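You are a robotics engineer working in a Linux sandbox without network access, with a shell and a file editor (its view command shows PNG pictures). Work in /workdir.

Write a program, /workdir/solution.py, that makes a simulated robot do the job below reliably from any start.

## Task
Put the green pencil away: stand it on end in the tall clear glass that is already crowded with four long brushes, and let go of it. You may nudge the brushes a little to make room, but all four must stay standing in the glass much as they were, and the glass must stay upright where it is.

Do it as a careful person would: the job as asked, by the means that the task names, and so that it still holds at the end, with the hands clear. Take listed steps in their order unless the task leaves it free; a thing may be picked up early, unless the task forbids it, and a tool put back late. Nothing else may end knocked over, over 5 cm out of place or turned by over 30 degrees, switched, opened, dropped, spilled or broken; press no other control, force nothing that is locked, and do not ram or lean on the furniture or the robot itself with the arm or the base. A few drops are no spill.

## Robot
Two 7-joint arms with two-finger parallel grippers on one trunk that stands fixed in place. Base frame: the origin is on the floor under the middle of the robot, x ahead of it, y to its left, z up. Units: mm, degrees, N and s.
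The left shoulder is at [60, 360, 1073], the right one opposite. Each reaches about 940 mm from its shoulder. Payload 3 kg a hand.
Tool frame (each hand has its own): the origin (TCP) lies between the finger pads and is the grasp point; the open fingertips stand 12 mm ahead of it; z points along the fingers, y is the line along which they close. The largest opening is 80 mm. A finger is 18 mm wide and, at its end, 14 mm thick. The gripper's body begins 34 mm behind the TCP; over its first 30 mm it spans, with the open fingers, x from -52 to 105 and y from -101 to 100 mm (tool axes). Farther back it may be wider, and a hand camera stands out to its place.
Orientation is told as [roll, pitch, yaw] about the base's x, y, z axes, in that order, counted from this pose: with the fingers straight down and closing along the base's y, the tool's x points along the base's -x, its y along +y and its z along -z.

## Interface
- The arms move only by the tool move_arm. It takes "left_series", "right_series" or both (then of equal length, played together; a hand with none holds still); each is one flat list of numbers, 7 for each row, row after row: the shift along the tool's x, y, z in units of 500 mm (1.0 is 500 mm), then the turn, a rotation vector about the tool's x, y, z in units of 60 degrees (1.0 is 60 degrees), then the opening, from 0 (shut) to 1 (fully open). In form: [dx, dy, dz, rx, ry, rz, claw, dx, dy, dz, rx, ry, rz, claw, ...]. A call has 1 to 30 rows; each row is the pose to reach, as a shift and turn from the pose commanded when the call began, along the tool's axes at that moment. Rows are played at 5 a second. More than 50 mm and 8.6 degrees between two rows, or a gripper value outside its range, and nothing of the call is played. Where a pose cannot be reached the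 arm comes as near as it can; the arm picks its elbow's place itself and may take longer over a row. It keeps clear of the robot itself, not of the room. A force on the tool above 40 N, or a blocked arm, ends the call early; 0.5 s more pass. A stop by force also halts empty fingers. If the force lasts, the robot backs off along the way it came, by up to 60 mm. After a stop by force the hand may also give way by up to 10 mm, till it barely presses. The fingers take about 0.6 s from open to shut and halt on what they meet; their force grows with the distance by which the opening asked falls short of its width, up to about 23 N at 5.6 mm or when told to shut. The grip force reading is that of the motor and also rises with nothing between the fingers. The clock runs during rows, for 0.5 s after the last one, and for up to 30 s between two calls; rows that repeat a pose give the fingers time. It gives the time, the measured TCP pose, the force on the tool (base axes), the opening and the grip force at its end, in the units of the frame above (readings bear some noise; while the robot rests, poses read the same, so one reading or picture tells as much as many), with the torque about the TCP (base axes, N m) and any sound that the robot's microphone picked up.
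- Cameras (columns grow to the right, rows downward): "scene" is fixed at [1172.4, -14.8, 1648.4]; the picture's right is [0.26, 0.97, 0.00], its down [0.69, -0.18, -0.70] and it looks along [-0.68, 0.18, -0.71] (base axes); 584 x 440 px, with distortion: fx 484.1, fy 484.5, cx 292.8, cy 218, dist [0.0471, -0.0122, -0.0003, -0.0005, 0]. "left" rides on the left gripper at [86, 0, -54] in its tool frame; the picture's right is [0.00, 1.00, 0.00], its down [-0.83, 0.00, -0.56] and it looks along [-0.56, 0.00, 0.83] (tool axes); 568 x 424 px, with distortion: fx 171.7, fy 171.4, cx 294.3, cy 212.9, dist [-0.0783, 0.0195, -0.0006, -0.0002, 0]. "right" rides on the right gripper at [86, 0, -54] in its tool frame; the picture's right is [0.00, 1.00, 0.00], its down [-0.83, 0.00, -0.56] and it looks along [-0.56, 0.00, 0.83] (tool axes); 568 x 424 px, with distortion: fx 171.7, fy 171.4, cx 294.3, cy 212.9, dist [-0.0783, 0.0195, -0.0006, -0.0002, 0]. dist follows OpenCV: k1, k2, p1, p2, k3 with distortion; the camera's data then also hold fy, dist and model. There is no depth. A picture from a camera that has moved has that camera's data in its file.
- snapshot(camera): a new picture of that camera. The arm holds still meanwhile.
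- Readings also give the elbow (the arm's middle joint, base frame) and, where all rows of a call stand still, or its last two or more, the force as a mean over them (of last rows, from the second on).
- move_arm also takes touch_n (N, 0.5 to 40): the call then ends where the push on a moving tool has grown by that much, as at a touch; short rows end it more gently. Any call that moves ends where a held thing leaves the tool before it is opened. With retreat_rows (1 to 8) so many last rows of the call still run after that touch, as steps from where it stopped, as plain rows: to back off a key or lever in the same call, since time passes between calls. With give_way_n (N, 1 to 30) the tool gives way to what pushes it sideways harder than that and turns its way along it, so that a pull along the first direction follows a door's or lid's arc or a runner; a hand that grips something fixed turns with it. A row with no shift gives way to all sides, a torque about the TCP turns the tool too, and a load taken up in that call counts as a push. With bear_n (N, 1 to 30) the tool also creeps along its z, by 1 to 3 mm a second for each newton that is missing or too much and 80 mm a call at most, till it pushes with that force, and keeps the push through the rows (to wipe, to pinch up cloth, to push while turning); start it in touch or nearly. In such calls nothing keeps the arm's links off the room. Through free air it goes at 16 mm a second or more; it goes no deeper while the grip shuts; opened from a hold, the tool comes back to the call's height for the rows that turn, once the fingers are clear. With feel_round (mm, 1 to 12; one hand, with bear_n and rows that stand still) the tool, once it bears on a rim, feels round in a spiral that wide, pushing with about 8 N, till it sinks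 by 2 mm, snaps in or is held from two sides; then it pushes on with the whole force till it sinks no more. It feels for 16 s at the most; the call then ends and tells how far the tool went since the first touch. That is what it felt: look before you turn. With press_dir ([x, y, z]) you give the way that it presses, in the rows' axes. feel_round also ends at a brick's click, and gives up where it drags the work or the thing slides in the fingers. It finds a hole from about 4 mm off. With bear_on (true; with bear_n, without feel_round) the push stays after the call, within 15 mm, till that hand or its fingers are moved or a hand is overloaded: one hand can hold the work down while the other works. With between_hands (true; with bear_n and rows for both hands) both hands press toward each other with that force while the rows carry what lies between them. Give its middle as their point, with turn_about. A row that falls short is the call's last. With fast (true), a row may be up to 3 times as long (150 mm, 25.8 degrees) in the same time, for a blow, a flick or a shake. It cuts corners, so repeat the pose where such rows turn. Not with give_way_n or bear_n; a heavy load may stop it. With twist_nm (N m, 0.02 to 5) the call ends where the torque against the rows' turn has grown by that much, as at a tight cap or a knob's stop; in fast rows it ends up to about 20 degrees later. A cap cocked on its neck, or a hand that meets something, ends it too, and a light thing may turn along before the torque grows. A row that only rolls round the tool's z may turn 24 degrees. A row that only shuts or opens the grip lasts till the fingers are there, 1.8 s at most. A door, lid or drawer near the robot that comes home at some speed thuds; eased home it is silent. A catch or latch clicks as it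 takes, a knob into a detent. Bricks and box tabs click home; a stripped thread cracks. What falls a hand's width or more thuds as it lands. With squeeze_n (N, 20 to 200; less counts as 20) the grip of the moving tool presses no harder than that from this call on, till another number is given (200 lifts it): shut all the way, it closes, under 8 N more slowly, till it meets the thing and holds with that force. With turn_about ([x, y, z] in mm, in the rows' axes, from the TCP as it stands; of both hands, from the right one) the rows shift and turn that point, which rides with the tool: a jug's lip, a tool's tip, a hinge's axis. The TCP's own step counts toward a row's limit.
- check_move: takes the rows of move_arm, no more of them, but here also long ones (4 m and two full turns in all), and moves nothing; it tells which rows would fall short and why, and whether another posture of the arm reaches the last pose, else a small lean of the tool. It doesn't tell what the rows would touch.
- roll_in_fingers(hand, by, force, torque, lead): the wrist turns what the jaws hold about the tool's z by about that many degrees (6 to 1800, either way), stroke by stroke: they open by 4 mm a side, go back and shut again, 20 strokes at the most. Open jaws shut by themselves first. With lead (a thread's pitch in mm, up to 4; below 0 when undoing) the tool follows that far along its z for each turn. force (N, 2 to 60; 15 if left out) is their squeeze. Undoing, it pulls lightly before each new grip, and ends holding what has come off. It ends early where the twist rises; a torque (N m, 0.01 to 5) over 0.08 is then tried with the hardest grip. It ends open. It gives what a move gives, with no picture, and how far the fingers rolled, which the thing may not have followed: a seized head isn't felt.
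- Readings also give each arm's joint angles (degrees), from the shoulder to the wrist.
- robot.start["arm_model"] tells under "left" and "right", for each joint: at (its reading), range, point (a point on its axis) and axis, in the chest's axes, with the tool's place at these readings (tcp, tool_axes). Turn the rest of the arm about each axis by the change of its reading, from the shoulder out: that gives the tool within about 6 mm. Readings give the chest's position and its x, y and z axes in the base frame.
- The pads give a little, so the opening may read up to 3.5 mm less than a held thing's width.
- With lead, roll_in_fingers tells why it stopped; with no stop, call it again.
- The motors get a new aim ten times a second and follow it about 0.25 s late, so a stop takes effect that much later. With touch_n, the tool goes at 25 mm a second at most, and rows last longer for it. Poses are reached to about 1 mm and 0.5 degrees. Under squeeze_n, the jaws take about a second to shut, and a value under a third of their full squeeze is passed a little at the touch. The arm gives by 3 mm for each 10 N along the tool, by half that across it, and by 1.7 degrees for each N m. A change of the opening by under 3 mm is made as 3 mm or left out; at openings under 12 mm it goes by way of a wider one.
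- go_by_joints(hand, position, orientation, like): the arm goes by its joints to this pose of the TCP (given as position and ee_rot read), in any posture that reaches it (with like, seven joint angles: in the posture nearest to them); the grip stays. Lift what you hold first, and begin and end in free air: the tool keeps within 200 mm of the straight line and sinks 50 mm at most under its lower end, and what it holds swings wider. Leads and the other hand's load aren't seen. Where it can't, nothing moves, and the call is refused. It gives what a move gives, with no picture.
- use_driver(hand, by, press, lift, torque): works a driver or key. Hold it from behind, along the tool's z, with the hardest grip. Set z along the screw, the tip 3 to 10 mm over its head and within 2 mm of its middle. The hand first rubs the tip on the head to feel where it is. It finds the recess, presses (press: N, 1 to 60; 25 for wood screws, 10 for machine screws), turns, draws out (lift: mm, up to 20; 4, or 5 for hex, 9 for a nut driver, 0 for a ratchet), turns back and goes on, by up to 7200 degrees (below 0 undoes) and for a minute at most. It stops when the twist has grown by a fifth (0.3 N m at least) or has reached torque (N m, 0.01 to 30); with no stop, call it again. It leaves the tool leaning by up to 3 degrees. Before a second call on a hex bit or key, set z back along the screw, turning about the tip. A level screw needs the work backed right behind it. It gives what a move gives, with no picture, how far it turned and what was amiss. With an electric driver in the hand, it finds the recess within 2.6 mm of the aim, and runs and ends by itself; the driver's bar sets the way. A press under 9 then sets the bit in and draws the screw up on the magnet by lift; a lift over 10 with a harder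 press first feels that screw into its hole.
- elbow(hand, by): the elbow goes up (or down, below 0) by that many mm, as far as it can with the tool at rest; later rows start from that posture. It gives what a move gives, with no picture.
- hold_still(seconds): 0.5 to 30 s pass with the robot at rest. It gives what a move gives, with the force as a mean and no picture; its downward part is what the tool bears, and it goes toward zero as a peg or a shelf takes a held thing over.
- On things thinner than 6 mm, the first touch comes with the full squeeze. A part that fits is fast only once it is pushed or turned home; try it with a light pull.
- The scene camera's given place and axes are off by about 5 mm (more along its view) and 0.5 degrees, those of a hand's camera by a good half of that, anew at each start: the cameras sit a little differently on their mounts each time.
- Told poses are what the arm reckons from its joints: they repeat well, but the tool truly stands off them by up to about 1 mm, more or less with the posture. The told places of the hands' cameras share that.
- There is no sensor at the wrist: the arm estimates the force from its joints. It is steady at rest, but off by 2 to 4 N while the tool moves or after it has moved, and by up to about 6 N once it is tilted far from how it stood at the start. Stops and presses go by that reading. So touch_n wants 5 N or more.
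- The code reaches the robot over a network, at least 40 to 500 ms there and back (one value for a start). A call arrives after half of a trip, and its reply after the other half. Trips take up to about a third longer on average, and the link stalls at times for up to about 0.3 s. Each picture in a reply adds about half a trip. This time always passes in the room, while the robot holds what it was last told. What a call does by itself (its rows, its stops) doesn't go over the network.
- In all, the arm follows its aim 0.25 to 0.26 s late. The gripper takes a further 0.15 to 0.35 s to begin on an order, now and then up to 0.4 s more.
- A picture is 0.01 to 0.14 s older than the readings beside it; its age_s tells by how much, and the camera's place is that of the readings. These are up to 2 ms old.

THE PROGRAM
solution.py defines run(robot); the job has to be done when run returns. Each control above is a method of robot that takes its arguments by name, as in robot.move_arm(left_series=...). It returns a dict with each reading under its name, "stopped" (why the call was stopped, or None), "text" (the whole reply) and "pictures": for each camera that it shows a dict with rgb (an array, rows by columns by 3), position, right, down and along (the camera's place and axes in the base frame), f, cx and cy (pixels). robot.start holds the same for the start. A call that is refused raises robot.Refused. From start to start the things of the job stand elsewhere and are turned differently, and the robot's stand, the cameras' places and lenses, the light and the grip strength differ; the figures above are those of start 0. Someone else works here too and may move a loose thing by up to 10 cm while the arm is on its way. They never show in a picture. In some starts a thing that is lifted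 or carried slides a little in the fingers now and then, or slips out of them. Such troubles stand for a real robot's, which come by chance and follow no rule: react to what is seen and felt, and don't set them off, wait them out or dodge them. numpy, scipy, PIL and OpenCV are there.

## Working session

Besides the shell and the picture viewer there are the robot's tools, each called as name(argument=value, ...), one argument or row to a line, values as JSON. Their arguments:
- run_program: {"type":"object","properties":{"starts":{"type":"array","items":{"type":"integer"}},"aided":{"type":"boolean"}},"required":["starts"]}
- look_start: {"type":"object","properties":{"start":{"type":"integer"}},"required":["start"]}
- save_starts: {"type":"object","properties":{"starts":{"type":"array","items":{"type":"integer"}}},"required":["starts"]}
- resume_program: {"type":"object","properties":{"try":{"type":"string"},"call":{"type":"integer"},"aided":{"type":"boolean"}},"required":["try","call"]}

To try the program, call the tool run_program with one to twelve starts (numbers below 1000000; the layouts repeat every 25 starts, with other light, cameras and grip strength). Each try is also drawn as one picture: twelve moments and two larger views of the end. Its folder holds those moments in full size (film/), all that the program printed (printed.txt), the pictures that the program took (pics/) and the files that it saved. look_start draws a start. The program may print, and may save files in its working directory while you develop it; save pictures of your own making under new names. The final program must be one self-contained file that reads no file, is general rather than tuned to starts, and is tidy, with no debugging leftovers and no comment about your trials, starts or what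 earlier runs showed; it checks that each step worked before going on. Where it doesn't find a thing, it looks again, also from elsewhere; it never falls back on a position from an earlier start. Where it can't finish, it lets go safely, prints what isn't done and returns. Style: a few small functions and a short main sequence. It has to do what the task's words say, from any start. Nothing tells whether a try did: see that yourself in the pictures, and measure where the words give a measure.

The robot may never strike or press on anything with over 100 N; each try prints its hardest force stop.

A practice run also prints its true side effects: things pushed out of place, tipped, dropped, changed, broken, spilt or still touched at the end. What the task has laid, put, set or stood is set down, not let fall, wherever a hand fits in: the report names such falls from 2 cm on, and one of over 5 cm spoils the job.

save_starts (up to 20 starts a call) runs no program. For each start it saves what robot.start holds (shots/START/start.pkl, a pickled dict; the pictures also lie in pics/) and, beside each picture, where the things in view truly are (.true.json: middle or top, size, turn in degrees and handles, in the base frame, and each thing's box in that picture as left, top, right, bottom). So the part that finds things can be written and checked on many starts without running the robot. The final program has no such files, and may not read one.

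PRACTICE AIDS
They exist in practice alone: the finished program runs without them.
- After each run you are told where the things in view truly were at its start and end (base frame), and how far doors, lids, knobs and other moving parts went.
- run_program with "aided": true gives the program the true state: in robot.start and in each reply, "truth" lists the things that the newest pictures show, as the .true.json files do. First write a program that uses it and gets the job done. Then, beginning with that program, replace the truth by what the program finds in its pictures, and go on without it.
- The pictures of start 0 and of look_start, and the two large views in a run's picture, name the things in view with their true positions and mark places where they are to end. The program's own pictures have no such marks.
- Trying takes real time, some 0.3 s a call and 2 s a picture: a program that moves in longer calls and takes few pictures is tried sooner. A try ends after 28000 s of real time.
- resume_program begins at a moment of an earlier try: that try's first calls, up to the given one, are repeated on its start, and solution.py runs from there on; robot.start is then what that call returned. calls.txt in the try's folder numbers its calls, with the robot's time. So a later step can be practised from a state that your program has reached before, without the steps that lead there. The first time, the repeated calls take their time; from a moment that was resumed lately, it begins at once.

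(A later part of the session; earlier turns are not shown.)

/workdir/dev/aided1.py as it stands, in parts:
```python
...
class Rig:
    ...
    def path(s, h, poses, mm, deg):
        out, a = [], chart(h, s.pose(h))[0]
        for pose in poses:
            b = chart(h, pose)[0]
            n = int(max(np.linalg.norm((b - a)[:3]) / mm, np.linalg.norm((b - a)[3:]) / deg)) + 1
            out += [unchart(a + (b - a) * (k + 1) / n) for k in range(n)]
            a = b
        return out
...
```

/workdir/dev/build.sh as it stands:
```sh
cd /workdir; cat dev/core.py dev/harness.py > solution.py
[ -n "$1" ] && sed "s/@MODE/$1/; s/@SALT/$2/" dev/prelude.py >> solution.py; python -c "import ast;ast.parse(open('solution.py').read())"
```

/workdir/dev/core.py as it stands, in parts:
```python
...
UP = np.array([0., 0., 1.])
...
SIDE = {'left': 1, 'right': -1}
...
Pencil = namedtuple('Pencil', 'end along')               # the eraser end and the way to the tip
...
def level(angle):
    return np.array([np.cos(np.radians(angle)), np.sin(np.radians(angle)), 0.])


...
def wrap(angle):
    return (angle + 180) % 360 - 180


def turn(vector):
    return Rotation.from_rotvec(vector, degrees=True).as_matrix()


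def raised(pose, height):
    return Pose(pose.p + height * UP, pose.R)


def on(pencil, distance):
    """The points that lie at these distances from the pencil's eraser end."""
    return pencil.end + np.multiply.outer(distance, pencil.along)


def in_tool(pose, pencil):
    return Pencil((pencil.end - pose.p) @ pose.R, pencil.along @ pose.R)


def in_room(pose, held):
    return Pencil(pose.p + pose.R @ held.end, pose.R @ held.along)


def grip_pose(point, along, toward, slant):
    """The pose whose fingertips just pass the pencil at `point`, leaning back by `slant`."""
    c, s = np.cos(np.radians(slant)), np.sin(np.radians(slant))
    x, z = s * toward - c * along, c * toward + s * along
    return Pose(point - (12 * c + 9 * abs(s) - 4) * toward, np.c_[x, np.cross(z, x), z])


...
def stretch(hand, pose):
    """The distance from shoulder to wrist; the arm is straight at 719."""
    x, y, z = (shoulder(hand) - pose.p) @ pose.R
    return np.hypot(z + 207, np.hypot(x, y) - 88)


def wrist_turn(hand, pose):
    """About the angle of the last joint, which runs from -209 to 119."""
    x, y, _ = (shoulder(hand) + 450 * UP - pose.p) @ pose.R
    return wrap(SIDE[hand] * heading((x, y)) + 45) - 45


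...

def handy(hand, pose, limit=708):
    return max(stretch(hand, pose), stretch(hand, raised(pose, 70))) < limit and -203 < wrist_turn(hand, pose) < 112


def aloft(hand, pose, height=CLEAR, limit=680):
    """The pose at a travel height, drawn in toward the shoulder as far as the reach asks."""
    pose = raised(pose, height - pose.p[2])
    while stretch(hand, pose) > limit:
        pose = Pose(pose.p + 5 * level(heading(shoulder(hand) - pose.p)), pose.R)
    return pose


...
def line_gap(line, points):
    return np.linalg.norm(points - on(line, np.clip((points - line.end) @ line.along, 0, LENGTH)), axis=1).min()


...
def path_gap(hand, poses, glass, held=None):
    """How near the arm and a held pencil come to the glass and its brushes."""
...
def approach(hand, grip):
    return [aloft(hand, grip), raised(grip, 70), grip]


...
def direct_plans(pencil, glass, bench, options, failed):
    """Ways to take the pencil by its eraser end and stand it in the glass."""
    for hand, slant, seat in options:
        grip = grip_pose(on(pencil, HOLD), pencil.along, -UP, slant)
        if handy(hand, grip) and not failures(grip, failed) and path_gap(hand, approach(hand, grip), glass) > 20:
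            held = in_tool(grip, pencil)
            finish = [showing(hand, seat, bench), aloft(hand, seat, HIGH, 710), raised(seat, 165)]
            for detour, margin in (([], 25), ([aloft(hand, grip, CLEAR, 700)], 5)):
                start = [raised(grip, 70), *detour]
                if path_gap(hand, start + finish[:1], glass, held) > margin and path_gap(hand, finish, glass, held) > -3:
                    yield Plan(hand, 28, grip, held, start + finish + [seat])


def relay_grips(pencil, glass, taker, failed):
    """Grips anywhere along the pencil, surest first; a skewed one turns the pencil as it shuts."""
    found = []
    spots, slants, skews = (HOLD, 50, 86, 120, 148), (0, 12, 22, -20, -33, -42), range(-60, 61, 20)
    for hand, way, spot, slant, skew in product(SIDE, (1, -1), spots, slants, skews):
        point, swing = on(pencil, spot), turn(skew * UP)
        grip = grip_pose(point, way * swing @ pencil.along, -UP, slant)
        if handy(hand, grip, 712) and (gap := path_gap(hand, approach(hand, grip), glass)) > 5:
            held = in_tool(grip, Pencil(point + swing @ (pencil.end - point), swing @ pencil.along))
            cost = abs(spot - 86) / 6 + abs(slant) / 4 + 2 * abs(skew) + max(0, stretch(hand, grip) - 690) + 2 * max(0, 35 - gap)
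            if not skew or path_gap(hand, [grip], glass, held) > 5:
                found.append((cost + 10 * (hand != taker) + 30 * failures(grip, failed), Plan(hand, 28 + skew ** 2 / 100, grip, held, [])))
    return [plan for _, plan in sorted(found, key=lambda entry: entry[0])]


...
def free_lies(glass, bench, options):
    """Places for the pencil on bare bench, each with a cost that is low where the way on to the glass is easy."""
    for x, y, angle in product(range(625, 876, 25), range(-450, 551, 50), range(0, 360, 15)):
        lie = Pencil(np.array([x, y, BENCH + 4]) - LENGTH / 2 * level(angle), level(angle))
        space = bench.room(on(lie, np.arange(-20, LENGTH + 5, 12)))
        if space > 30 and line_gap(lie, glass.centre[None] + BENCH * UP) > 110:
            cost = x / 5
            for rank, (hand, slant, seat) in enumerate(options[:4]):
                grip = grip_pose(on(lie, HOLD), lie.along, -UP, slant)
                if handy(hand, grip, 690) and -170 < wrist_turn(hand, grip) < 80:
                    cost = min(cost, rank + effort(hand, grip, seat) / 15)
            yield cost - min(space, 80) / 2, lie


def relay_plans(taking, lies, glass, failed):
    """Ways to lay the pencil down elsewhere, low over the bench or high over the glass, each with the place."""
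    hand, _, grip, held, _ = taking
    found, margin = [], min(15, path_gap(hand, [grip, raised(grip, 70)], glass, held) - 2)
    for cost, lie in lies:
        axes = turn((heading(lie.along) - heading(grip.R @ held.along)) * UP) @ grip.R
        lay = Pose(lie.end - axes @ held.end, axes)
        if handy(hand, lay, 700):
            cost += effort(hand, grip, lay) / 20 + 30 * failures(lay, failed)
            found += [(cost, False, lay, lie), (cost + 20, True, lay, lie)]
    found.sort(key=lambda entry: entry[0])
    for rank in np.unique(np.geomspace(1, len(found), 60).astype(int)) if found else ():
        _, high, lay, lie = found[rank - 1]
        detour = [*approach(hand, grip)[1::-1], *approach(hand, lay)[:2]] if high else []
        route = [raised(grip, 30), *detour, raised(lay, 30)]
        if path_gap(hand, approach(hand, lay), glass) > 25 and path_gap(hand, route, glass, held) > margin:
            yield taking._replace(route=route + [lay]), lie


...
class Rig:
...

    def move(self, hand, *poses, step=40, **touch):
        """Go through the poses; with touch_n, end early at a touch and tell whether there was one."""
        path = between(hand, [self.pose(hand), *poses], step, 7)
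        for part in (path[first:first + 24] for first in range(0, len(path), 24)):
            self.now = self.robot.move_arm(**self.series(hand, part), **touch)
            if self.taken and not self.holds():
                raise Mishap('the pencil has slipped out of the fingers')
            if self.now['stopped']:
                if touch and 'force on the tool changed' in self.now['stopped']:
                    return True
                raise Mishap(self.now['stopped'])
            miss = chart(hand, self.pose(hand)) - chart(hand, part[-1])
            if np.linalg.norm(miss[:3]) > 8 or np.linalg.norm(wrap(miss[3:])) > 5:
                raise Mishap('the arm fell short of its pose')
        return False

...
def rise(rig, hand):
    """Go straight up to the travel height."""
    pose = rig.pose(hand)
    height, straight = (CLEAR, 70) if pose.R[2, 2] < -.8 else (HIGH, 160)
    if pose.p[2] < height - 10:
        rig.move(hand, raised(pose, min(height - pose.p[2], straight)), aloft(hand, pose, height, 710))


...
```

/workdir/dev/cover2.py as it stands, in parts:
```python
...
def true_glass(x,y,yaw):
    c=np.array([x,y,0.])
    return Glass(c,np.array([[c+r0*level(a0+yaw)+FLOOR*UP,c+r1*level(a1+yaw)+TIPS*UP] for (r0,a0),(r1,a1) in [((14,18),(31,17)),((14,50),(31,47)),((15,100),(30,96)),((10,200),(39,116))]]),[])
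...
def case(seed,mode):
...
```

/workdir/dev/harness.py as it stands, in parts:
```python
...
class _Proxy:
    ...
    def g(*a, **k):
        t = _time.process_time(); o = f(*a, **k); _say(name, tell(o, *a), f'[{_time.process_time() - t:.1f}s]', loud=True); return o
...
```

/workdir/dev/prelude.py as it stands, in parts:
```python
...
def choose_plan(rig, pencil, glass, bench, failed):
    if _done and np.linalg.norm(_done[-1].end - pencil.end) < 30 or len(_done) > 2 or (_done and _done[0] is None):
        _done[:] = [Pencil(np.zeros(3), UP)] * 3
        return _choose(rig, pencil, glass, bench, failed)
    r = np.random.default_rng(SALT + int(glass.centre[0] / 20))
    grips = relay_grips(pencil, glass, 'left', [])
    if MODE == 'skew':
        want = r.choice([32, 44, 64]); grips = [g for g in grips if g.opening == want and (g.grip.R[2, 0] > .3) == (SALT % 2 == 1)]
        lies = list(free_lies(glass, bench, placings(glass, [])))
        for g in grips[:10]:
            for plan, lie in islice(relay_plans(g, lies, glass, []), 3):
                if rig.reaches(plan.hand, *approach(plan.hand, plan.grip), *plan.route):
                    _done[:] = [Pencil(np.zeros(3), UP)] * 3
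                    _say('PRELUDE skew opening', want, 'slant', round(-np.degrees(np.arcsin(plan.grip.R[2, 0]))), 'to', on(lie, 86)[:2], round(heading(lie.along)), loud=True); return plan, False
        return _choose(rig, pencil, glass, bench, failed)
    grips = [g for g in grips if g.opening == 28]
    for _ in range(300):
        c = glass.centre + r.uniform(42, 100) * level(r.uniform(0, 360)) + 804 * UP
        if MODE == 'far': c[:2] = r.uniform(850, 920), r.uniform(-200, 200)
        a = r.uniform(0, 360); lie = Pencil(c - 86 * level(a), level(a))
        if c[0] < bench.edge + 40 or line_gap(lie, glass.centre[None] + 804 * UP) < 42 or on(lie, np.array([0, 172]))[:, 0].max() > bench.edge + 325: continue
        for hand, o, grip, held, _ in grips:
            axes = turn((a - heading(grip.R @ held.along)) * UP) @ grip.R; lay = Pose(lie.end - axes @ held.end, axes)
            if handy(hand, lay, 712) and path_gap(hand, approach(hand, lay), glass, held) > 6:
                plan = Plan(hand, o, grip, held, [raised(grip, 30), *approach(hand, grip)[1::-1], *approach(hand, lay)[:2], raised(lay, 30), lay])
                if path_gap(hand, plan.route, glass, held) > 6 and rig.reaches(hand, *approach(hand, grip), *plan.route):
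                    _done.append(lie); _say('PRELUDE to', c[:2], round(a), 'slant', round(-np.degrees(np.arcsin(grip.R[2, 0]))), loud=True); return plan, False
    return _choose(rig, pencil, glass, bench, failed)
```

```bash
cd /workdir && sed -n '/PRELUDE/,$p' runs/016_start58/trace.txt | cut -c1-230 | sed -n '1,16p'; echo ...; tail -22 runs/016_start58/trace.txt | cut -c1-230; tail -3 runs/016_start58/calls.txt | cut -c1-300
```

```text
PRELUDE to [854.1 106. ] 57 slant -42
pick_up right [ 714.4 -219.3  885. ] err [-0.   0.6  0.1] [ 3 51 -1 70 32 89 42] F [-3.4, -3.2, 0.7] open 28.0 t 45.7  
lower right [ 715.  -219.2  833.7] err [0.6 0.7 0.8] [ 3 56  0 68 32 85 40] F [-2.2, -2.0, 0.4] open 28.0 t 46.9  
lower right [ 714.4 -220.2  815.1] err [-0.  -0.3  6.2] [ 3 58  0 68 32 84 40] F [-1.9, -2.4, 0.6] open 28.0 t 49.3  stopped in row 9 (right hand): the force on the tool changed by as much as was asked; the commanded pose now lies
grip 0 6.4 F [-1.9, -2.0, 0.3] [ 714.4 -220.2  815.1]
pick_up right [ 714.5 -220.4  844.7] err [ 0.1 -0.5 -0.2] [ 3 55  0 69 32 86 40] F [-2.9, -2.8, -1.3] open 6.4 t 52.4  inhand [-0.5  1.3 -0.2] sag -0.2 
lay_down right [ 805.8   36.9 1129.8] err [ -8.8  -8.9 284.9] [ 56  52 -57  62  77  60 119] F [-2.9, -2.6, 0.7] open 6.4 t 58.4  inhand [-0.7 -0.1 -0.3] sag -0.3 
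rise right [ 805.1   37.7 1140.1] err [ -0.7   0.8 -79.9] [ 60  59 -71  61  90  68 119] F [-3.5, -4.2, -0.2] open 6.4 t 60.1  inhand [-0.8 -0.5 -0.1] sag -0.4 
rise right [ 803.8   37.2 1148.8] err [ -1.3  -0.5 -71.2] [ 60  58 -71  61  89  68 119] F [-3.5, -4.0, -0.3] open 6.4 t 60.9  inhand [-0.6  0.1  0.4] sag -0.6 
rise right [ 802.1   36.5 1160.1] err [ -1.7  -0.7 -59.9] [ 60  57 -72  61  88  68 118] F [-2.9, -2.8, 0.2] open 6.4 t 61.7  inhand [-0.6  0.4 -0.3] sag -0.2 
rise right [ 801.1   35.8 1162.6] err [ -1.   -0.7 -57.4] [ 60  57 -72  61  88  68 119] F [-2.7, -2.5, -0.7] open 6.4 t 62.5  inhand [-0.5 -0.1  0.5] sag -0.5 
rise right [ 801.3   36.1 1164.7] err [  0.2   0.3 -55.3] [ 60  58 -74  61  90  70 119] F [-3.1, -2.1, -0.9] open 6.4 t 63.3  inhand [-0.8 -0.1  0.3] sag -0.6 
rise right [ 801.    36.3 1167.5] err [ -0.3   0.2 -52.5] [ 60  58 -74  60  90  70 119] F [-3.1, -2.5, -1.3] open 6.4 t 64.0  inhand [-0.6  0.3  0.1] sag -0.4 
rise right [ 800.2   35.6 1169.3] err [ -0.8  -0.7 -50.7] [ 61  58 -74  61  90  69 119] F [-2.9, -2.8, -1.4] open 6.4 t 64.8  inhand [-1.2  0.2  0.1] sag -0.8 
rise right [ 800.1   35.6 1171.1] err [ -0.1   0.  -48.9] [ 60  58 -74  61  90  69 119] F [-3.1, -2.6, -1.3] open 6.4 t 65.6  inhand [-1.   0.3 -0. ] sag -0.6 
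rise right [ 800.3   35.8 1174.1] err [  0.2   0.2 -45.9] [ 60  58 -74  60  90  70 119] F [-2.7, -2.7, -1.1] open 6.4 t 66.4  inhand [-1.  -0.5  0. ] sag -0.6 
...
rest left [ 499.8  419.9 1169.7] [  0 -21  -6 126  -2  75 -40] dt 3.9  t: 106.1 | left_position: [499.8, 419.9, 1169.7] | left_ee_rot: [0.0, 0.1, -34.9] | left_contact_force: [-0.4, -0.6, -1.5] | left_wrist_torque: [0.17, -0.07, 
views_around right [ 664.2 -169.2 1128.3] err [ 0.2 -1.2 -1.7] [ 8 14 11 92 -3 75 92] F [-0.4, -2.1, -0.3] open 80.0 t 109.9  
views_around right [ 664.2 -168.2 1129.5] err [ 0.2 -0.2 -0.5] [  0  14  20  92  -6  74 -27] F [0.6, -2.5, -0.4] open 80.0 t 114.2  
views_around right [ 664.4 -167.2 1130.1] err [0.4 0.8 0.1] [ -10   16   31   92   -8   75 -145] F [0.0, -1.4, -0.6] open 80.0 t 118.4  
find_pencil [ 667.3 -166.4] 132 err 1.0 0.1 0.6 [2.2s]
rest right [ 500.3 -420.1 1170. ] [  0 -21  -7 126  -2  75 -41] dt 5.2  t: 123.6 | left_position: [500.0, 419.9, 1169.6] | left_ee_rot: [0.0, 0.1, -35.0] | left_contact_force: [-0.8, 0.1, -1.1] | left_wrist_torque: [0.03, -0.03, 0
see_bench 620.0 [0.1s]
  check 14 right hand would fall short: row 11 (row 11: joint 7 at its end (1 is at the shoulder); short by 6.0 mm and 2.0 degrees; another posture of the arm reaches the last pose)
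  check 14 every row is in reach
PRELUDE to [854.1 106. ] 57 slant -42
pick_up right [ 714.8 -220.6  884.2] err [-0.2 -0.3 -0.7] [ 4 52 -1 69 32 90 42] F [-2.3, -3.4, -0.6] open 27.6 t 130.9  
lower right [ 714.3 -220.1  832.9] err [-0.7  0.2 -0. ] [ 3 56 -1 69 32 85 40] F [-3.1, -3.1, -0.8] open 27.6 t 132.1  
lower right [ 714.8 -220.5  815.4] err [-0.2 -0.2  6.5] [ 3 58  0 68 32 84 40] F [-2.7, -4.1, -0.6] open 28.0 t 134.3  stopped in row 8 (right hand): the force on the tool changed by as much as was asked; the commanded pose now li
grip 0 6.4 F [-2.9, -3.8, -1.1] [ 714.8 -220.5  815.3]
pick_up right [ 715.4 -220.1  843.9] err [ 0.4  0.2 -1. ] [ 3 56  0 67 32 87 41] F [-2.9, -3.0, -0.3] open 6.4 t 137.3  inhand [-1.1  0.1 -0.2] sag -0.6 
lay_down right [816.   44.  844.9] err [ 1.4 -1.8 -0. ] [ 55  77 -55  61 105  48 103] F [-2.7, -2.8, -0.3] open 6.4 t 145.3  inhand [-4.2  0.1  2.8] sag -3.9 
lower right [813.9  45.8 833. ] err [-0.7 -0.   0.1] [ 55  78 -54  61 105  47 102] F [-2.5, -3.6, -0.3] open 6.4 t 146.1  inhand [-4.2  0.2  3.1] sag -4.1 
lower right [815.4  46.7 816.4] err [0.8 0.9 7.5] [ 54  80 -53  58 106  46 102] F [-2.5, -3.8, 1.0] open 6.4 t 148.4  inhand [-1.9 -0.3  0.3] sag -1.3 stopped in row 9 (right hand): the force on the tool changed by as much as was 
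grip 24 24.4 F [-2.1, -3.6, 0.3] [814.9  45.7 816.4]
rise right [ 809.9   44.3 1127.1] err [ -0.6   1.  -92.9] [ 60  61 -73  61  93  66 119] F [-2.8, -1.8, 0.5] open 24.4 t 152.8  
rise right [ 809.4   44.9 1131.6] err [ -0.5   0.6 -88.4] [ 60  61 -73  60  92  67 119] F [-2.7, -2.0, 0.9] open 24.4 t 153.6  
rise right [ 808.9   44.8 1133.5] err [ -0.5  -0.1 -86.5] [ 60  60 -70  61  90  65 119] F [-2.4, -1.7, 1.1] open 24.4 t 154.3  
77 152.8 s move_arm
78 153.6 s move_arm
79 154.3 s move_arm
```

View /workdir/runs/016_start58/film.png

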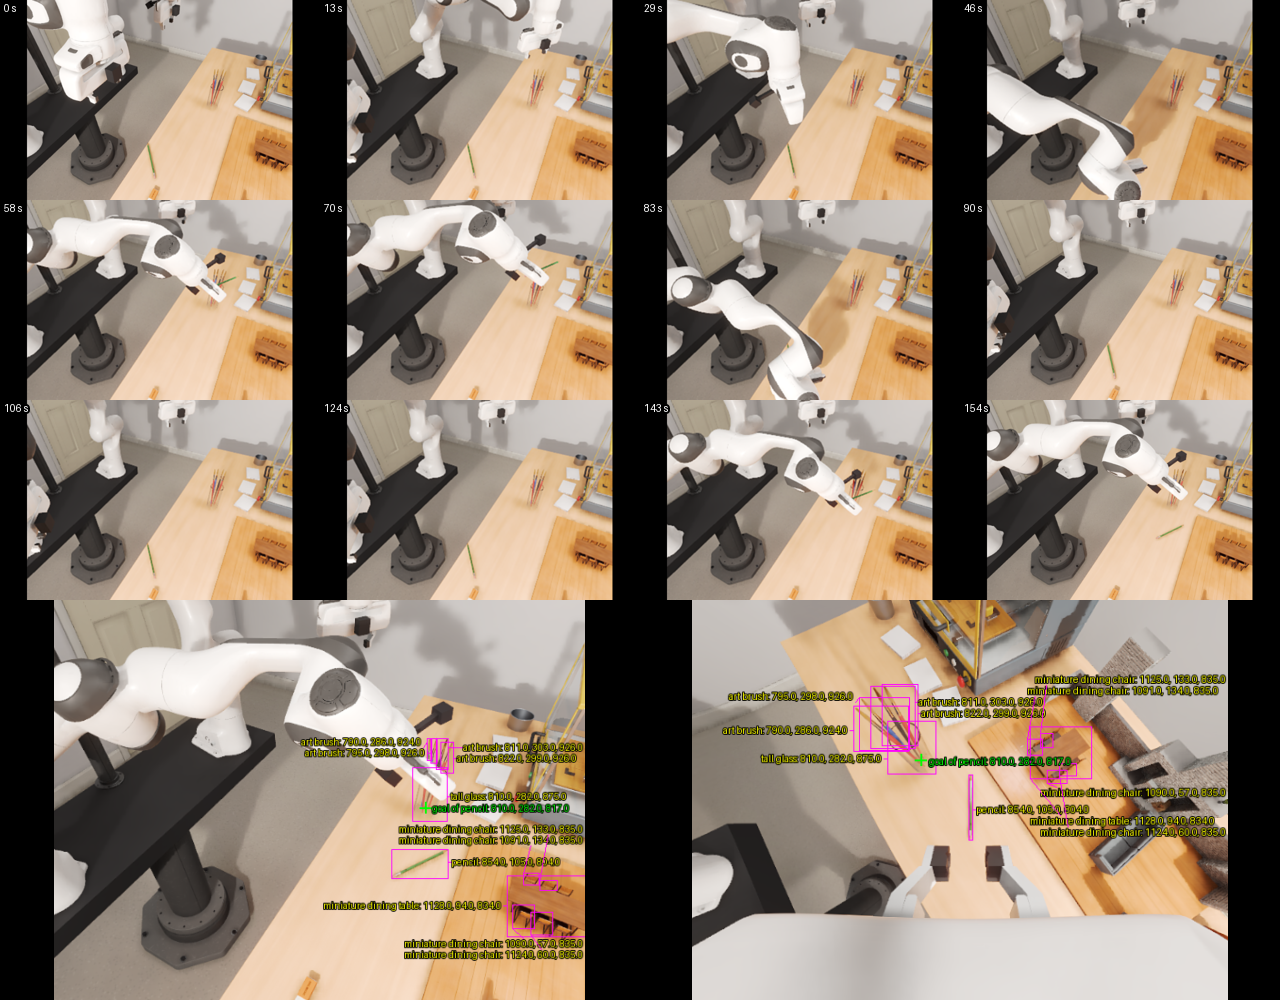

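```bash
cd /workdir && python - <<'E'
s=open('dev/core.py').read()
def sub(a,b,count=1):
    global s
    assert s.count(a)>=1,a
    s=s.replace(a,b,count)
sub('''def handy(hand, pose, limit=708):
    return max(stretch(hand, pose), stretch(hand, raised(pose, 70))) < limit and -203 < wrist_turn(hand, pose) < 112
''','''def leeway(hand, pose):
    """What the arm has to spare at this pose and just above it, in mm of reach or degrees of the wrist."""
    wrist = wrist_turn(hand, pose)
    return min(719 - stretch(hand, pose), 719 - stretch(hand, raised(pose, 70)), 119 - wrist, wrist + 209)
''')
sub("if handy(hand, grip) and not","if leeway(hand, grip) > 11 and not")
sub("if handy(hand, grip, 712) and (gap","if (spare := leeway(hand, grip)) > 6 and (gap")
sub("max(0, stretch(hand, grip) - 690)","max(0, 29 - spare)")
sub("if handy(hand, grip, 690) and -170 < wrist_turn(hand, grip) < 80:","if leeway(hand, grip) > 30:")
sub("if handy(hand, lay, 700):","if leeway(hand, lay) > 20:")
sub("def move(self, hand, *poses, step=40, **touch):","def move(self, hand, *poses, step=40, exact=True, **touch):")
sub("if np.linalg.norm(miss[:3]) > 8 or np.linalg.norm(wrap(miss[3:])) > 5:","if exact and (np.linalg.norm(miss[:3]) > 8 or np.linalg.norm(wrap(miss[3:])) > 5):")
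sub('"""Go straight up to the travel height."""','"""Go up to the travel height, or as near to it as the arm can."""')
sub("pose.R[2, 2] < -.8","pose.R[2, 2] < -.7")
sub("aloft(hand, pose, height, 710))\n","aloft(hand, pose, height, 700), exact=False)\n")
open('dev/core.py','w').write(s)
p=open('dev/prelude.py').read().replace("handy(hand, lay, 712)","leeway(hand, lay) > 7"); open('dev/prelude.py','w').write(p)
E
grep -n handy dev/core.py; sh dev/build.sh far 1
```

```text
(no output)
```

run_program(
  starts=[58,61,57],
  aided=true,
)

```text
start 58: the program ran to its end; ended at 537 s after 242 calls; force stops 0; side effects: none; picture: runs/017_start58/film.png
truly, at the start (base frame, mm): pencil middle [668.0, -166.0, 804.0], turned 131.0 degrees; tall glass middle [810.0, 282.0, 875.0], turned 36.0 degrees; art brush middle [822.0, 299.0, 926.0], turned 54.0 degrees; art brush middle [811.0, 303.0, 926.0], turned 86.0 degrees; art brush middle [795.0, 298.0, 926.0], turned 134.0 degrees; art brush middle [790.0, 286.0, 924.0], turned 131.0 degrees
truly, at the end (base frame, mm): pencil middle [829.0, 284.0, 900.0], turned -164.0 degrees; tall glass middle [810.0, 282.0, 875.0], turned 36.0 degrees; art brush middle [822.0, 299.0, 926.0], turned 54.0 degrees; art brush middle [811.0, 303.0, 926.0], turned 86.0 degrees; art brush middle [795.0, 298.0, 926.0], turned 134.0 degrees; art brush middle [791.0, 286.0, 924.0], turned 130.0 degrees
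truly, parts that move: engraver emergency stop slides from 0 (shut) to 6 (open) mm: 0 at the start, 0 to 0 on the way, 0 at the end; engraver hood turns from 0 (shut) to 135 (open) degrees: -0 at the start, -0 to -0 on the way, -0 at the end; right work clamp turns from 0 (shut) to 90 (open) degrees: 90 at the start, 90 to 90 on the way, 90 at the end; engraver park button slides from 0 (shut) to 3 (open) mm: -0 at the start, -0 to -0 on the way, -0 at the end; engraver start button slides from 0 (shut) to 3 (open) mm: -0 at the start, -0 to -0 on the way, -0 at the end; engraver power switch turns from -12 (shut) to 12 (open) degrees: -12 at the start, -12 to -12 on the way, -12 at the end
find_glass [810.8 281.2] n4 err [ 0.8 -0.8] [0.3s]
find_pencil [ 666.5 -166.9] 132 err 0.3 1.8 0.5 [1.9s]
see_bench 620.0 [0.1s]
PRELUDE to [854.1 106. ] 57 slant -42
Trying again: the arm fell short of its pose
find_glass [810.7 281.5] n4 err [ 0.7 -0.5] [0.3s]
find_pencil [ 664.8 -167.3] 132 err -0.2 1.8 0.7 [1.9s]
see_bench 620.0 [0.1s]
PRELUDE to [854.1 106. ] 57 slant -42
Trying again: the fingers did not shut on the pencil
find_glass [810.8 281.2] n4 err [ 0.8 -0.8] [0.3s]
find_pencil [ 715.5 -158.9] 138 err 0.6 1.6 0.4 [2.1s]
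see_bench 620.0 [0.1s]
PRELUDE to [859.1 152.9] 134 slant 12
find_glass [811.2 281.3] n4 err [ 1.2 -0.7] [0.3s]
find_pencil [861.5 149.4] 133 err -4.3 0.7 0.5 [2.0s]
see_bench 620.0 [0.1s]
choose_plan RELAY left slant 12 o28 n7 to [750. 100.] way 45 checks 8 [1.7s]
find_glass [810.5 281.3] n4 err [ 0.5 -0.7] [0.3s]
find_pencil [749.3  96.6] -135 err -0.6 1.3 -0.0 [2.0s]
see_bench 620.0 [0.1s]
choose_plan DIRECT left slant 0 o28 n5 to [824. 270.] way 66 checks 1 [0.4s]
see_sag 3.0789303513576853 inhand [-1.4 -0.7  4.1] sag 3.0 [0.1s]
find_glass [810.7 281.3] n4 err [ 0.7 -0.7] [0.6s]
find_pencil None [20.1s]
Not done: the pencil was found neither on the bench nor in the glass.

start 61: the program ran to its end; ended at 224 s after 102 calls; force stops 0; side effects: none; picture: runs/017_start61/film.png
truly, at the start (base frame, mm): pencil middle [774.0, -62.0, 804.0], turned 50.0 degrees; tall glass middle [697.0, 195.0, 875.0], turned -106.0 degrees; art brush middle [698.0, 174.0, 926.0], turned -88.0 degrees; art brush middle [709.0, 177.0, 926.0], turned -56.0 degrees; art brush middle [719.0, 192.0, 926.0], turned -8.0 degrees; art brush middle [715.0, 204.0, 924.0], turned -11.0 degrees
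truly, at the end (base frame, mm): pencil middle [679.0, 186.0, 900.0], turned 11.0 degrees; tall glass middle [697.0, 195.0, 875.0], turned -106.0 degrees; art brush middle [698.0, 174.0, 926.0], turned -88.0 degrees; art brush middle [709.0, 177.0, 926.0], turned -56.0 degrees; art brush middle [719.0, 192.0, 926.0], turned -8.0 degrees; art brush middle [715.0, 204.0, 924.0], turned -12.0 degrees
find_glass [696.  192.7] n4 err [-1.  -2.3] [0.3s]
find_pencil [773.3 -61.8] 50 err -0.3 0.7 -0.4 [1.9s]
see_bench 615.0 [0.1s]
PRELUDE to [877.4 -88.7] 79 slant -42
find_glass [695.8 192.7] n4 err [-1.2 -2.3] [0.3s]
find_pencil [878.1 -89.9] 79 err -1.1 0.7 -0.1 [2.0s]
see_bench 615.0 [0.1s]
choose_plan RELAY right slant -42 o28 n3 to [764.  38.] way 60 checks 4 [1.0s]
find_glass [696.  192.7] n4 err [-1.  -2.3] [0.3s]
find_pencil [798.4  95.5] 60 err -6.1 -0.5 -0.3 [2.1s]
see_bench 615.0 [0.1s]
choose_plan DIRECT right slant 10 o28 n6 to [672. 187.] way -18 checks 1 [0.6s]
see_sag -0.3381485713292201 inhand [-5.6  0.4  1.3] sag -0.3 [0.1s]
find_glass [696.  192.7] n4 err [-1.  -2.3] [0.2s]
Done: the pencil stands in the glass, and the brushes are as they were.

start 57: the program ran to its end; ended at 357 s after 145 calls; force stops 0; side effects: none; picture: runs/017_start57/film.png
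truly, at the start (base frame, mm): pencil middle [779.0, 29.0, 804.0], turned -61.0 degrees; tall glass middle [859.0, 238.0, 875.0], turned -94.0 degrees; art brush middle [864.0, 217.0, 926.0], turned -76.0 degrees; art brush middle [875.0, 223.0, 926.0], turned -44.0 degrees; art brush middle [881.0, 239.0, 926.0], turned 4.0 degrees; art brush middle [875.0, 250.0, 924.0], turned 1.0 degrees
truly, at the end (base frame, mm): pencil middle [845.0, 247.0, 899.0], turned -60.0 degrees; tall glass middle [859.0, 238.0, 875.0], turned -94.0 degrees; art brush middle [864.0, 217.0, 926.0], turned -75.0 degrees; art brush middle [875.0, 223.0, 926.0], turned -44.0 degrees; art brush middle [881.0, 239.0, 926.0], turned 4.0 degrees; art brush middle [875.0, 250.0, 924.0], turned 1.0 degrees
truly, parts that move: engraver emergency stop slides from 0 (shut) to 6 (open) mm: 0 at the start, 0 to 0 on the way, 0 at the end; engraver hood turns from 0 (shut) to 135 (open) degrees: -0 at the start, -0 to -0 on the way, -0 at the end
find_glass [860.2 237. ] n4 err [ 1.2 -1. ] [0.3s]
find_pencil [780.4  27.4] -61 err 2.1 0.4 0.2 [2.0s]
see_bench 620.0 [0.1s]
PRELUDE to [869.7  73.4] 43 slant -42
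Trying again: the pencil has slipped out of the fingers
find_glass [860.3 236.8] n4 err [ 1.3 -1.2] [0.3s]
find_pencil [774.   41.3] -60 err 2.0 0.1 0.1 [2.0s]
see_bench 620.0 [0.1s]
PRELUDE to [869.7  73.4] 43 slant -42
find_glass [860.3 237.2] n4 err [ 1.3 -0.8] [0.3s]
find_pencil [872.2  72.5] 43 err 2.0 -2.6 0.5 [1.9s]
see_bench 615.0 [0.1s]
choose_plan RELAY right slant 22 o28 n3 to [749.  -1.] way 45 checks 5 [1.4s]
find_glass [860.3 237.2] n4 err [ 1.3 -0.8] [0.3s]
find_pencil [799.4  48.3] 46 err -0.2 -0.8 0.5 [2.1s]
see_bench 615.0 [0.1s]
choose_plan DIRECT left slant 10 o28 n5 to [842. 237.] way -65 checks 1 [0.6s]
Trying again: the pencil has slipped out of the fingers
find_glass [860.3 237.3] n4 err [ 1.3 -0.7] [0.3s]
find_pencil [795.9  43.7] 45 err 0.4 -0.8 0.1 [2.0s]
see_bench 620.0 [0.1s]
choose_plan DIRECT left slant 10 o28 n5 to [841. 242.] way -71 checks 1 [0.4s]
see_sag 1.7433003535872096 inhand [ 0.4 -0.1  3.5] sag 2.7 [0.1s]
find_glass [860.5 237.2] n4 err [ 1.5 -0.8] [0.2s]
Done: the pencil stands in the glass, and the brushes are as they were.
```

```bash
cd /workdir && sh dev/build.sh near 2
```

```text
(no output)
```

run_program(
  starts=[38,51,54,56,62,64],
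  aided=true,
)

```text
start 38: the program ran to its end; ended at 218 s after 103 calls; force stops 0; side effects: none; picture: runs/018_start38/film.png
truly, at the start (base frame, mm): pencil middle [779.0, 81.0, 804.0], turned -48.0 degrees; tall glass middle [741.0, 231.0, 875.0], turned 65.0 degrees; art brush middle [744.0, 252.0, 926.0], turned 84.0 degrees; art brush middle [732.0, 251.0, 926.0], turned 115.0 degrees; art brush middle [720.0, 237.0, 926.0], turned 163.0 degrees; art brush middle [722.0, 225.0, 924.0], turned 160.0 degrees
truly, at the end (base frame, mm): pencil middle [749.0, 214.0, 900.0], turned 98.0 degrees; tall glass middle [741.0, 231.0, 875.0], turned 65.0 degrees; art brush middle [744.0, 252.0, 926.0], turned 84.0 degrees; art brush middle [732.0, 251.0, 926.0], turned 115.0 degrees; art brush middle [720.0, 237.0, 926.0], turned 163.0 degrees; art brush middle [722.0, 225.0, 924.0], turned 160.0 degrees
truly, parts that move: engraver emergency stop slides from 0 (shut) to 6 (open) mm: 0 at the start, 0 to 0 on the way, 0 at the end; engraver hood turns from 0 (shut) to 135 (open) degrees: -0 at the start, -0 to -0 on the way, -0 at the end; engraver power switch turns from -12 (shut) to 12 (open) degrees: -12 at the start, -12 to -12 on the way, -12 at the end; engraver bed slides from 0 (shut) to 175 (open) mm: 0 at the start, 0 to 0 on the way, 0 at the end; engraver park button slides from 0 (shut) to 3 (open) mm: -0 at the start, -0 to -0 on the way, -0 at the end; engraver start button slides from 0 (shut) to 3 (open) mm: -0 at the start, -0 to -0 on the way, -0 at the end
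find_glass [739.5 230.3] n4 err [-1.5 -0.7] [0.3s]
find_pencil [778.1  80.1] -48 err 0.1 -1.3 -0.2 [2.2s]
see_bench 670.0 [0.2s]
PRELUDE to [746. 142.] 228 slant 12
find_glass [739.7 230.2] n4 err [-1.3 -0.8] [0.3s]
find_pencil [745.3 141. ] -132 err 1.9 -0.6 0.1 [2.4s]
see_bench 670.0 [0.1s]
choose_plan RELAY left slant 12 o28 n7 to [800. 466.] way 90 checks 8 [3.5s]
find_glass [739.7 230.3] n4 err [-1.3 -0.7] [0.3s]
find_pencil [800.2 502.2] -90 err -1.2 0.2 0.2 [2.2s]
see_bench 670.0 [0.1s]
choose_plan DIRECT left slant 0 o28 n6 to [753. 214.] way 78 checks 1 [0.9s]
see_sag -0.5835107411305964 inhand [-1.   0.2  0.6] sag 0.3 [0.1s]
find_glass [739.8 230. ] n4 err [-1.2 -1. ] [0.3s]
Done: the pencil stands in the glass, and the brushes are as they were.

start 51: the program ran to its end; ended at 295 s after 125 calls; force stops 0; side effects: none; picture: runs/018_start51/film.png
truly, at the start (base frame, mm): pencil middle [801.0, -37.0, 804.0], turned 116.0 degrees; tall glass middle [737.0, 202.0, 875.0], turned -31.0 degrees; art brush middle [757.0, 197.0, 926.0], turned -13.0 degrees; art brush middle [758.0, 209.0, 926.0], turned 18.0 degrees; art brush middle [746.0, 222.0, 926.0], turned 66.0 degrees; art brush middle [733.0, 221.0, 924.0], turned 63.0 degrees
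truly, at the end (base frame, mm): pencil middle [732.0, 185.0, 899.0], turned 61.0 degrees; tall glass middle [737.0, 202.0, 875.0], turned -31.0 degrees; art brush middle [757.0, 197.0, 926.0], turned -13.0 degrees; art brush middle [758.0, 209.0, 926.0], turned 18.0 degrees; art brush middle [746.0, 222.0, 926.0], turned 66.0 degrees; art brush middle [733.0, 221.0, 924.0], turned 63.0 degrees
truly, parts that move: engraver emergency stop slides from 0 (shut) to 6 (open) mm: 0 at the start, 0 to 0 on the way, 0 at the end; engraver park button slides from 0 (shut) to 3 (open) mm: -0 at the start, -0 to -0 on the way, -0 at the end; engraver start button slides from 0 (shut) to 3 (open) mm: -0 at the start, -0 to -0 on the way, -0 at the end; engraver hood turns from 0 (shut) to 135 (open) degrees: -0 at the start, -0 to -0 on the way, -0 at the end; engraver bed slides from 0 (shut) to 175 (open) mm: 0 at the start, 0 to 0 on the way, 0 at the end; right work clamp turns from 0 (shut) to 90 (open) degrees: 90 at the start, 90 to 90 on the way, 90 at the end
find_glass [736.3 202.7] n4 err [-0.7  0.7] [0.3s]
find_pencil [799.  -39.1] 116 err -1.0 2.7 -0.2 [2.2s]
see_bench 670.0 [0.1s]
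PRELUDE to [723.5 288.9] 45 slant 22
Trying again: the pencil has slipped out of the fingers
find_glass [736.2 202.8] n4 err [-0.8  0.8] [0.3s]
find_pencil [794.5 -30.6] 116 err 0.6 2.4 -0.6 [2.1s]
see_bench 670.0 [0.1s]
PRELUDE to [723.3 289. ] 45 slant 22
find_glass [736.2 202.7] n4 err [-0.8  0.7] [0.3s]
find_pencil [720.7 290.3] 45 err -0.0 0.4 -0.8 [2.1s]
see_bench 665.0 [0.1s]
choose_plan RELAY left slant -33 o28 n3 to [775. 562.] way -90 checks 5 [2.6s]
find_glass [736.3 202.8] n4 err [-0.7  0.8] [0.3s]
find_pencil [776.7 502.5] 90 err 2.5 -2.7 -0.0 [2.0s]
see_bench 670.0 [0.1s]
choose_plan DIRECT left slant 0 o28 n6 to [730. 180.] way 42 checks 1 [0.6s]
see_sag 2.7096588082150506 inhand [2.5 0.6 4.3] sag 3.7 [0.2s]
find_glass [736.3 202.7] n4 err [-0.7  0.7] [0.3s]
Done: the pencil stands in the glass, and the brushes are as they were.

start 54: the program ran to its end; ended at 242 s after 105 calls; force stops 0; side effects: none; picture: runs/018_start54/film.png
truly, at the start (base frame, mm): pencil middle [766.0, -39.0, 804.0], turned -124.0 degrees; tall glass middle [772.0, 92.0, 875.0], turned 114.0 degrees; art brush middle [758.0, 107.0, 926.0], turned 133.0 degrees; art brush middle [751.0, 98.0, 926.0], turned 164.0 degrees; art brush middle [753.0, 80.0, 926.0], turned -148.0 degrees; art brush middle [764.0, 73.0, 924.0], turned -151.0 degrees
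truly, at the end (base frame, mm): pencil middle [783.0, 103.0, 899.0], turned -146.0 degrees; tall glass middle [772.0, 92.0, 875.0], turned 114.0 degrees; art brush middle [758.0, 107.0, 926.0], turned 133.0 degrees; art brush middle [751.0, 98.0, 926.0], turned 164.0 degrees; art brush middle [753.0, 80.0, 926.0], turned -148.0 degrees; art brush middle [764.0, 73.0, 924.0], turned -151.0 degrees
truly, parts that move: engraver emergency stop slides from 0 (shut) to 6 (open) mm: 0 at the start, 0 to 0 on the way, 0 at the end; engraver park button slides from 0 (shut) to 3 (open) mm: -0 at the start, -0 to -0 on the way, -0 at the end; engraver start button slides from 0 (shut) to 3 (open) mm: -0 at the start, -0 to -0 on the way, -0 at the end; engraver hood turns from 0 (shut) to 135 (open) degrees: -0 at the start, -0 to -0 on the way, -0 at the end; engraver power switch turns from -12 (shut) to 12 (open) degrees: -12 at the start, -12 to -12 on the way, -12 at the end; engraver bed slides from 0 (shut) to 175 (open) mm: 0 at the start, 0 to 0 on the way, 0 at the end
find_glass [770.8  93.5] n4 err [-1.2  1.5] [0.3s]
find_pencil [766.7 -39.2] -124 err -0.2 0.7 -0.1 [2.2s]
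see_bench 670.0 [0.1s]
PRELUDE to [734.1 152.6] 217 slant 22
find_glass [771.   93.7] n4 err [-1.   1.7] [0.3s]
find_pencil [734.9 154.1] -143 err -2.2 0.3 0.2 [4.9s]
see_bench 670.0 [0.1s]
choose_plan RELAY left slant -42 o28 n7 to [800. 438.] way 90 checks 4 [2.8s]
find_glass [770.8  93.5] n4 err [-1.2  1.5] [0.3s]
find_pencil [800.3 499.8] -90 err -0.8 0.3 -0.1 [2.2s]
see_bench 675.0 [0.1s]
choose_plan DIRECT left slant 10 o28 n5 to [793. 115.] way -97 checks 1 [0.5s]
see_sag 0.01347499246543825 inhand [-0.4  0.   1.6] sag 1.1 [0.1s]
find_glass [771.   94.2] n4 err [-1.   2.2] [0.3s]
Done: the pencil stands in the glass, and the brushes are as they were.

start 56: the program ran to its end; ended at 393 s after 158 calls; force stops 0; side effects: none; picture: runs/018_start56/film.png
truly, at the start (base frame, mm): pencil middle [780.0, -80.0, 804.0], turned -141.0 degrees; tall glass middle [784.0, 171.0, 875.0], turned -89.0 degrees; art brush middle [791.0, 151.0, 926.0], turned -71.0 degrees; art brush middle [801.0, 157.0, 926.0], turned -40.0 degrees; art brush middle [806.0, 174.0, 926.0], turned 8.0 degrees; art brush middle [798.0, 185.0, 924.0], turned 5.0 degrees
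truly, at the end (base frame, mm): pencil middle [781.0, 154.0, 899.0], turned 117.0 degrees; tall glass middle [784.0, 171.0, 875.0], turned -89.0 degrees; art brush middle [792.0, 151.0, 926.0], turned -64.0 degrees; art brush middle [801.0, 157.0, 926.0], turned -40.0 degrees; art brush middle [806.0, 174.0, 926.0], turned 8.0 degrees; art brush middle [798.0, 185.0, 924.0], turned 5.0 degrees
truly, parts that move: engraver emergency stop slides from 0 (shut) to 6 (open) mm: 0 at the start, 0 to 0 on the way, 0 at the end; engraver park button slides from 0 (shut) to 3 (open) mm: -0 at the start, -0 to -0 on the way, -0 at the end; engraver hood turns from 0 (shut) to 135 (open) degrees: -0 at the start, -0 to -0 on the way, -0 at the end
find_glass [782.3 171. ] n4 err [-1.7  0. ] [0.3s]
find_pencil [779.4 -79.6] -141 err 0.2 -0.7 0.3 [2.2s]
see_bench 670.0 [0.1s]
PRELUDE to [726.7 197.5] 214 slant 12
find_glass [781.8 171.5] n4 err [-2.2  0.5] [0.3s]
find_pencil [726. 199.] -146 err 0.5 -2.8 0.2 [2.4s]
see_bench 670.0 [0.1s]
choose_plan RELAY left slant 22 o28 n3 to [725. 512.] way -90 checks 4 [3.1s]
Trying again: the pencil has slipped out of the fingers
find_glass [782.  171.3] n4 err [-2.   0.3] [0.3s]
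find_pencil [720.2 197.8] -147 err 0.0 -3.3 -0.1 [2.1s]
see_bench 670.0 [0.1s]
choose_plan RELAY left slant 12 o28 n3 to [725. 512.] way -90 checks 3 [2.6s]
Trying again: the pencil has slipped out of the fingers
find_glass [782.3 171.2] n4 err [-1.7  0.2] [0.3s]
find_pencil [739.2 266.5] 176 err 1.9 -0.4 -0.1 [2.3s]
see_bench 670.0 [0.1s]
choose_plan RELAY left slant -20 o28 n3 to [750. 484.] way -90 checks 3 [2.8s]
find_glass [782.3 171.2] n4 err [-1.7  0.2] [0.3s]
find_pencil [748.5 448.3] 90 err 1.3 -0.5 -0.4 [4.3s]
see_bench 670.0 [0.1s]
choose_plan DIRECT left slant 10 o28 n5 to [764. 171.] way -65 checks 1 [0.6s]
see_sag -0.48275666087462893 inhand [ 1.2  0.2 -0.2] sag 0.1 [0.2s]
find_glass [781.8 171.2] n4 err [-2.2  0.2] [0.3s]
Done: the pencil stands in the glass, and the brushes are as they were.

start 62: the program ran to its end; ended at 128 s after 52 calls; force stops 0; side effects: none; picture: runs/018_start62/film.png
truly, at the start (base frame, mm): pencil middle [740.0, -20.0, 804.0], turned -9.0 degrees; tall glass middle [782.0, -84.0, 875.0], turned -2.0 degrees; art brush middle [802.0, -78.0, 926.0], turned 16.0 degrees; art brush middle [796.0, -68.0, 926.0], turned 48.0 degrees; art brush middle [780.0, -62.0, 926.0], turned 96.0 degrees; art brush middle [769.0, -69.0, 924.0], turned 92.0 degrees
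truly, at the end (base frame, mm): pencil middle [825.0, -38.0, 804.0], turned -9.0 degrees; tall glass middle [782.0, -84.0, 875.0], turned -2.0 degrees; art brush middle [802.0, -78.0, 926.0], turned 16.0 degrees; art brush middle [796.0, -68.0, 926.0], turned 48.0 degrees; art brush middle [780.0, -62.0, 926.0], turned 96.0 degrees; art brush middle [769.0, -69.0, 924.0], turned 92.0 degrees
find_glass [780.7 -84.8] n4 err [-1.3 -0.8] [0.3s]
find_pencil [738.9 -20.8] -9 err -1.0 -1.0 0.2 [2.2s]
see_bench 670.0 [0.1s]
PRELUDE to [ 791.6 -181.6] 45 slant 0
Trying again: the fingers did not shut on the pencil
find_glass [780.7 -85. ] n4 err [-1.3 -1. ] [0.3s]
find_pencil [818.7 -40.5] -9 err -5.9 -3.5 0.1 [6.7s]
see_bench 670.0 [0.1s]
choose_plan None [1.8s]
Not done: no safe way was found to take the pencil to the glass.

start 64: the program ran to its end; ended at 219 s after 97 calls; force stops 0; side effects: none; picture: runs/018_start64/film.png
truly, at the start (base frame, mm): pencil middle [818.0, 177.0, 804.0], turned 71.0 degrees; tall glass middle [684.0, 270.0, 875.0], turned -140.0 degrees; art brush middle [673.0, 252.0, 926.0], turned -121.0 degrees; art brush middle [684.0, 248.0, 926.0], turned -90.0 degrees; art brush middle [700.0, 255.0, 926.0], turned -42.0 degrees; art brush middle [704.0, 268.0, 924.0], turned -45.0 degrees; eraser middle [750.0, -21.0, 806.0], turned -90.0 degrees
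truly, at the end (base frame, mm): pencil middle [695.0, 278.0, 898.0], turned -173.0 degrees; tall glass middle [684.0, 270.0, 875.0], turned -140.0 degrees; art brush middle [673.0, 252.0, 926.0], turned -121.0 degrees; art brush middle [684.0, 248.0, 926.0], turned -90.0 degrees; art brush middle [700.0, 255.0, 926.0], turned -42.0 degrees; art brush middle [704.0, 268.0, 924.0], turned -45.0 degrees
truly, parts that move: engraver emergency stop slides from 0 (shut) to 6 (open) mm: 0 at the start, 0 to 0 on the way, 0 at the end
find_glass [683.8 270.8] n4 err [-0.2  0.8] [0.3s]
find_pencil [817.6 176.2] 71 err -0.9 0.1 0.3 [2.2s]
see_bench 620.0 [0.2s]
PRELUDE to [757.2 238.7] 78 slant -33
find_glass [683.5 270.8] n4 err [-0.5  0.8] [0.3s]
find_pencil [756.8 242. ] 77 err 1.7 1.6 0.1 [2.3s]
see_bench 620.0 [0.1s]
choose_plan RELAY left slant -42 o28 n3 to [739. 138.] way 60 checks 4 [2.9s]
find_glass [683.5 270.8] n4 err [-0.5  0.8] [0.3s]
find_pencil [774.4 198.5] 60 err -0.8 0.3 -0.4 [2.2s]
see_bench 620.0 [0.1s]
choose_plan DIRECT left slant 10 o28 n5 to [676. 291.] way -120 checks 1 [0.5s]
see_sag 0.11524182554772713 inhand [-1.6  0.1  1.2] sag 0.5 [0.1s]
find_glass [683.7 270.8] n4 err [-0.3  0.8] [0.3s]
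Done: the pencil stands in the glass, and the brushes are as they were.
```

```bash
cd /workdir && cat > dev/why2.py <<'E'
import sys; sys.path.insert(0,'dev')
from cover2 import *
def best(p,g,spots,skews,slants):
    out=[]
    for hand,way,spot,slant,skew in product(SIDE,(1,-1),spots,slants,skews):
        point,swing=on(p,spot),turn(skew*UP)
        grip=grip_pose(point,way*swing@p.along,-UP,slant)
        if leeway(hand,grip)>6:
            held=in_tool(grip,Pencil(point+swing@(p.end-point),swing@p.along))
            if not skew or line_gap(in_room(grip,held),g.centre[None]+804*UP)>36:
                gap=path_gap(hand,approach(hand,grip),g)
                out.append((round(gap),hand[0],way,spot,slant,skew))
                if gap>15: return out[-1]
    return max(out,default=(-99,))
def job2(a):
    if a[1]=='62': p,g=Pencil(np.array([825.,-38,804])-86*level(-9),level(-9)),true_glass(782,-84,-2)
    elif a[1]=='62m': p,g=Pencil(np.array([818.7,-40.5,804])-86*level(-9),level(-9)),true_glass(780.7,-85,-2)
    else: p,g,b=case(*a)
    S=(0,12,22,-20,-33,-42)
    A=best(p,g,(14,50,86,120,148),range(-60,61,20),S)
    if A[0]>5: return None
    return a,on(p,86)[:2].round(),A,best(p,g,(8,30,60,86,120,152),range(-60,61,20),S),best(p,g,(8,30,60,86,120,152),range(-60,61,10),S)
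with Pool(2) as P:
    for r in P.imap(job2,[(0,'62'),(0,'62m')]+[(s,'near') for s in range(150)]):
        if r: print(*r,flush=True)
E
time python dev/why2.py
```

```text
(0, '62m') [819. -40.] (1, 'r', -1, 14, -33, 0) (4, 'r', -1, 8, -42, 20) (4, 'r', -1, 8, -33, 10)
(4, 'near') [857.  79.] (0, 'r', 1, 14, 22, 40) (0, 'r', 1, 30, 22, 20) (0, 'r', 1, 30, 22, 30)
(20, 'near') [821. -37.] (2, 'r', 1, 120, -42, -60) (2, 'r', 1, 120, -42, -60) (2, 'r', 1, 120, -42, -60)
(22, 'near') [940. 232.] (0, 'l', 1, 14, 22, 60) (1, 'l', -1, 8, -42, 0) (9, 'l', -1, 8, -42, -10)
(37, 'near') [949. 280.] (0, 'l', 1, 148, -42, -60) (0, 'l', 1, 152, -42, -60) (0, 'l', 1, 152, -42, -50)
(40, 'near') [904. 218.] (2, 'l', -1, 14, -42, 40) (4, 'l', -1, 30, -42, 40) (10, 'l', -1, 8, -42, 30)
(52, 'near') [947. 220.] (0, 'l', 1, 148, -33, -20) (0, 'l', 1, 152, -33, -20) (0, 'l', 1, 152, -33, -10)
(55, 'near') [922. 307.] (2, 'l', 1, 148, -42, -60) (4, 'l', 1, 152, -42, -60) (4, 'l', 1, 152, -42, -60)
(62, 'near') [862. 185.] (0, 'l', 1, 148, -20, 60) (0, 'l', 1, 152, -20, 60) (0, 'l', 1, 152, -20, 60)
(79, 'near') [806. 126.] (0, 'r', 1, 148, -20, 40) (0, 'r', 1, 152, -20, 40) (0, 'r', 1, 152, -20, 50)
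(93, 'near') [851. 260.] (0, 'l', 1, 50, 22, 0) (0, 'l', 1, 60, 22, 0) (0, 'l', 1, 60, 22, 10)
(124, 'near') [881.  71.] (0, 'l', -1, 14, -42, 40) (4, 'l', -1, 8, -42, 20) (4, 'l', -1, 8, -42, 20)
(141, 'near') [914. 173.] (-2, 'l', -1, 14, -42, -40) (0, 'l', -1, 8, -42, -40) (0, 'l', -1, 8, -42, -30)
real	0m18.895s
user	0m36.633s
sys	0m0.099s
```

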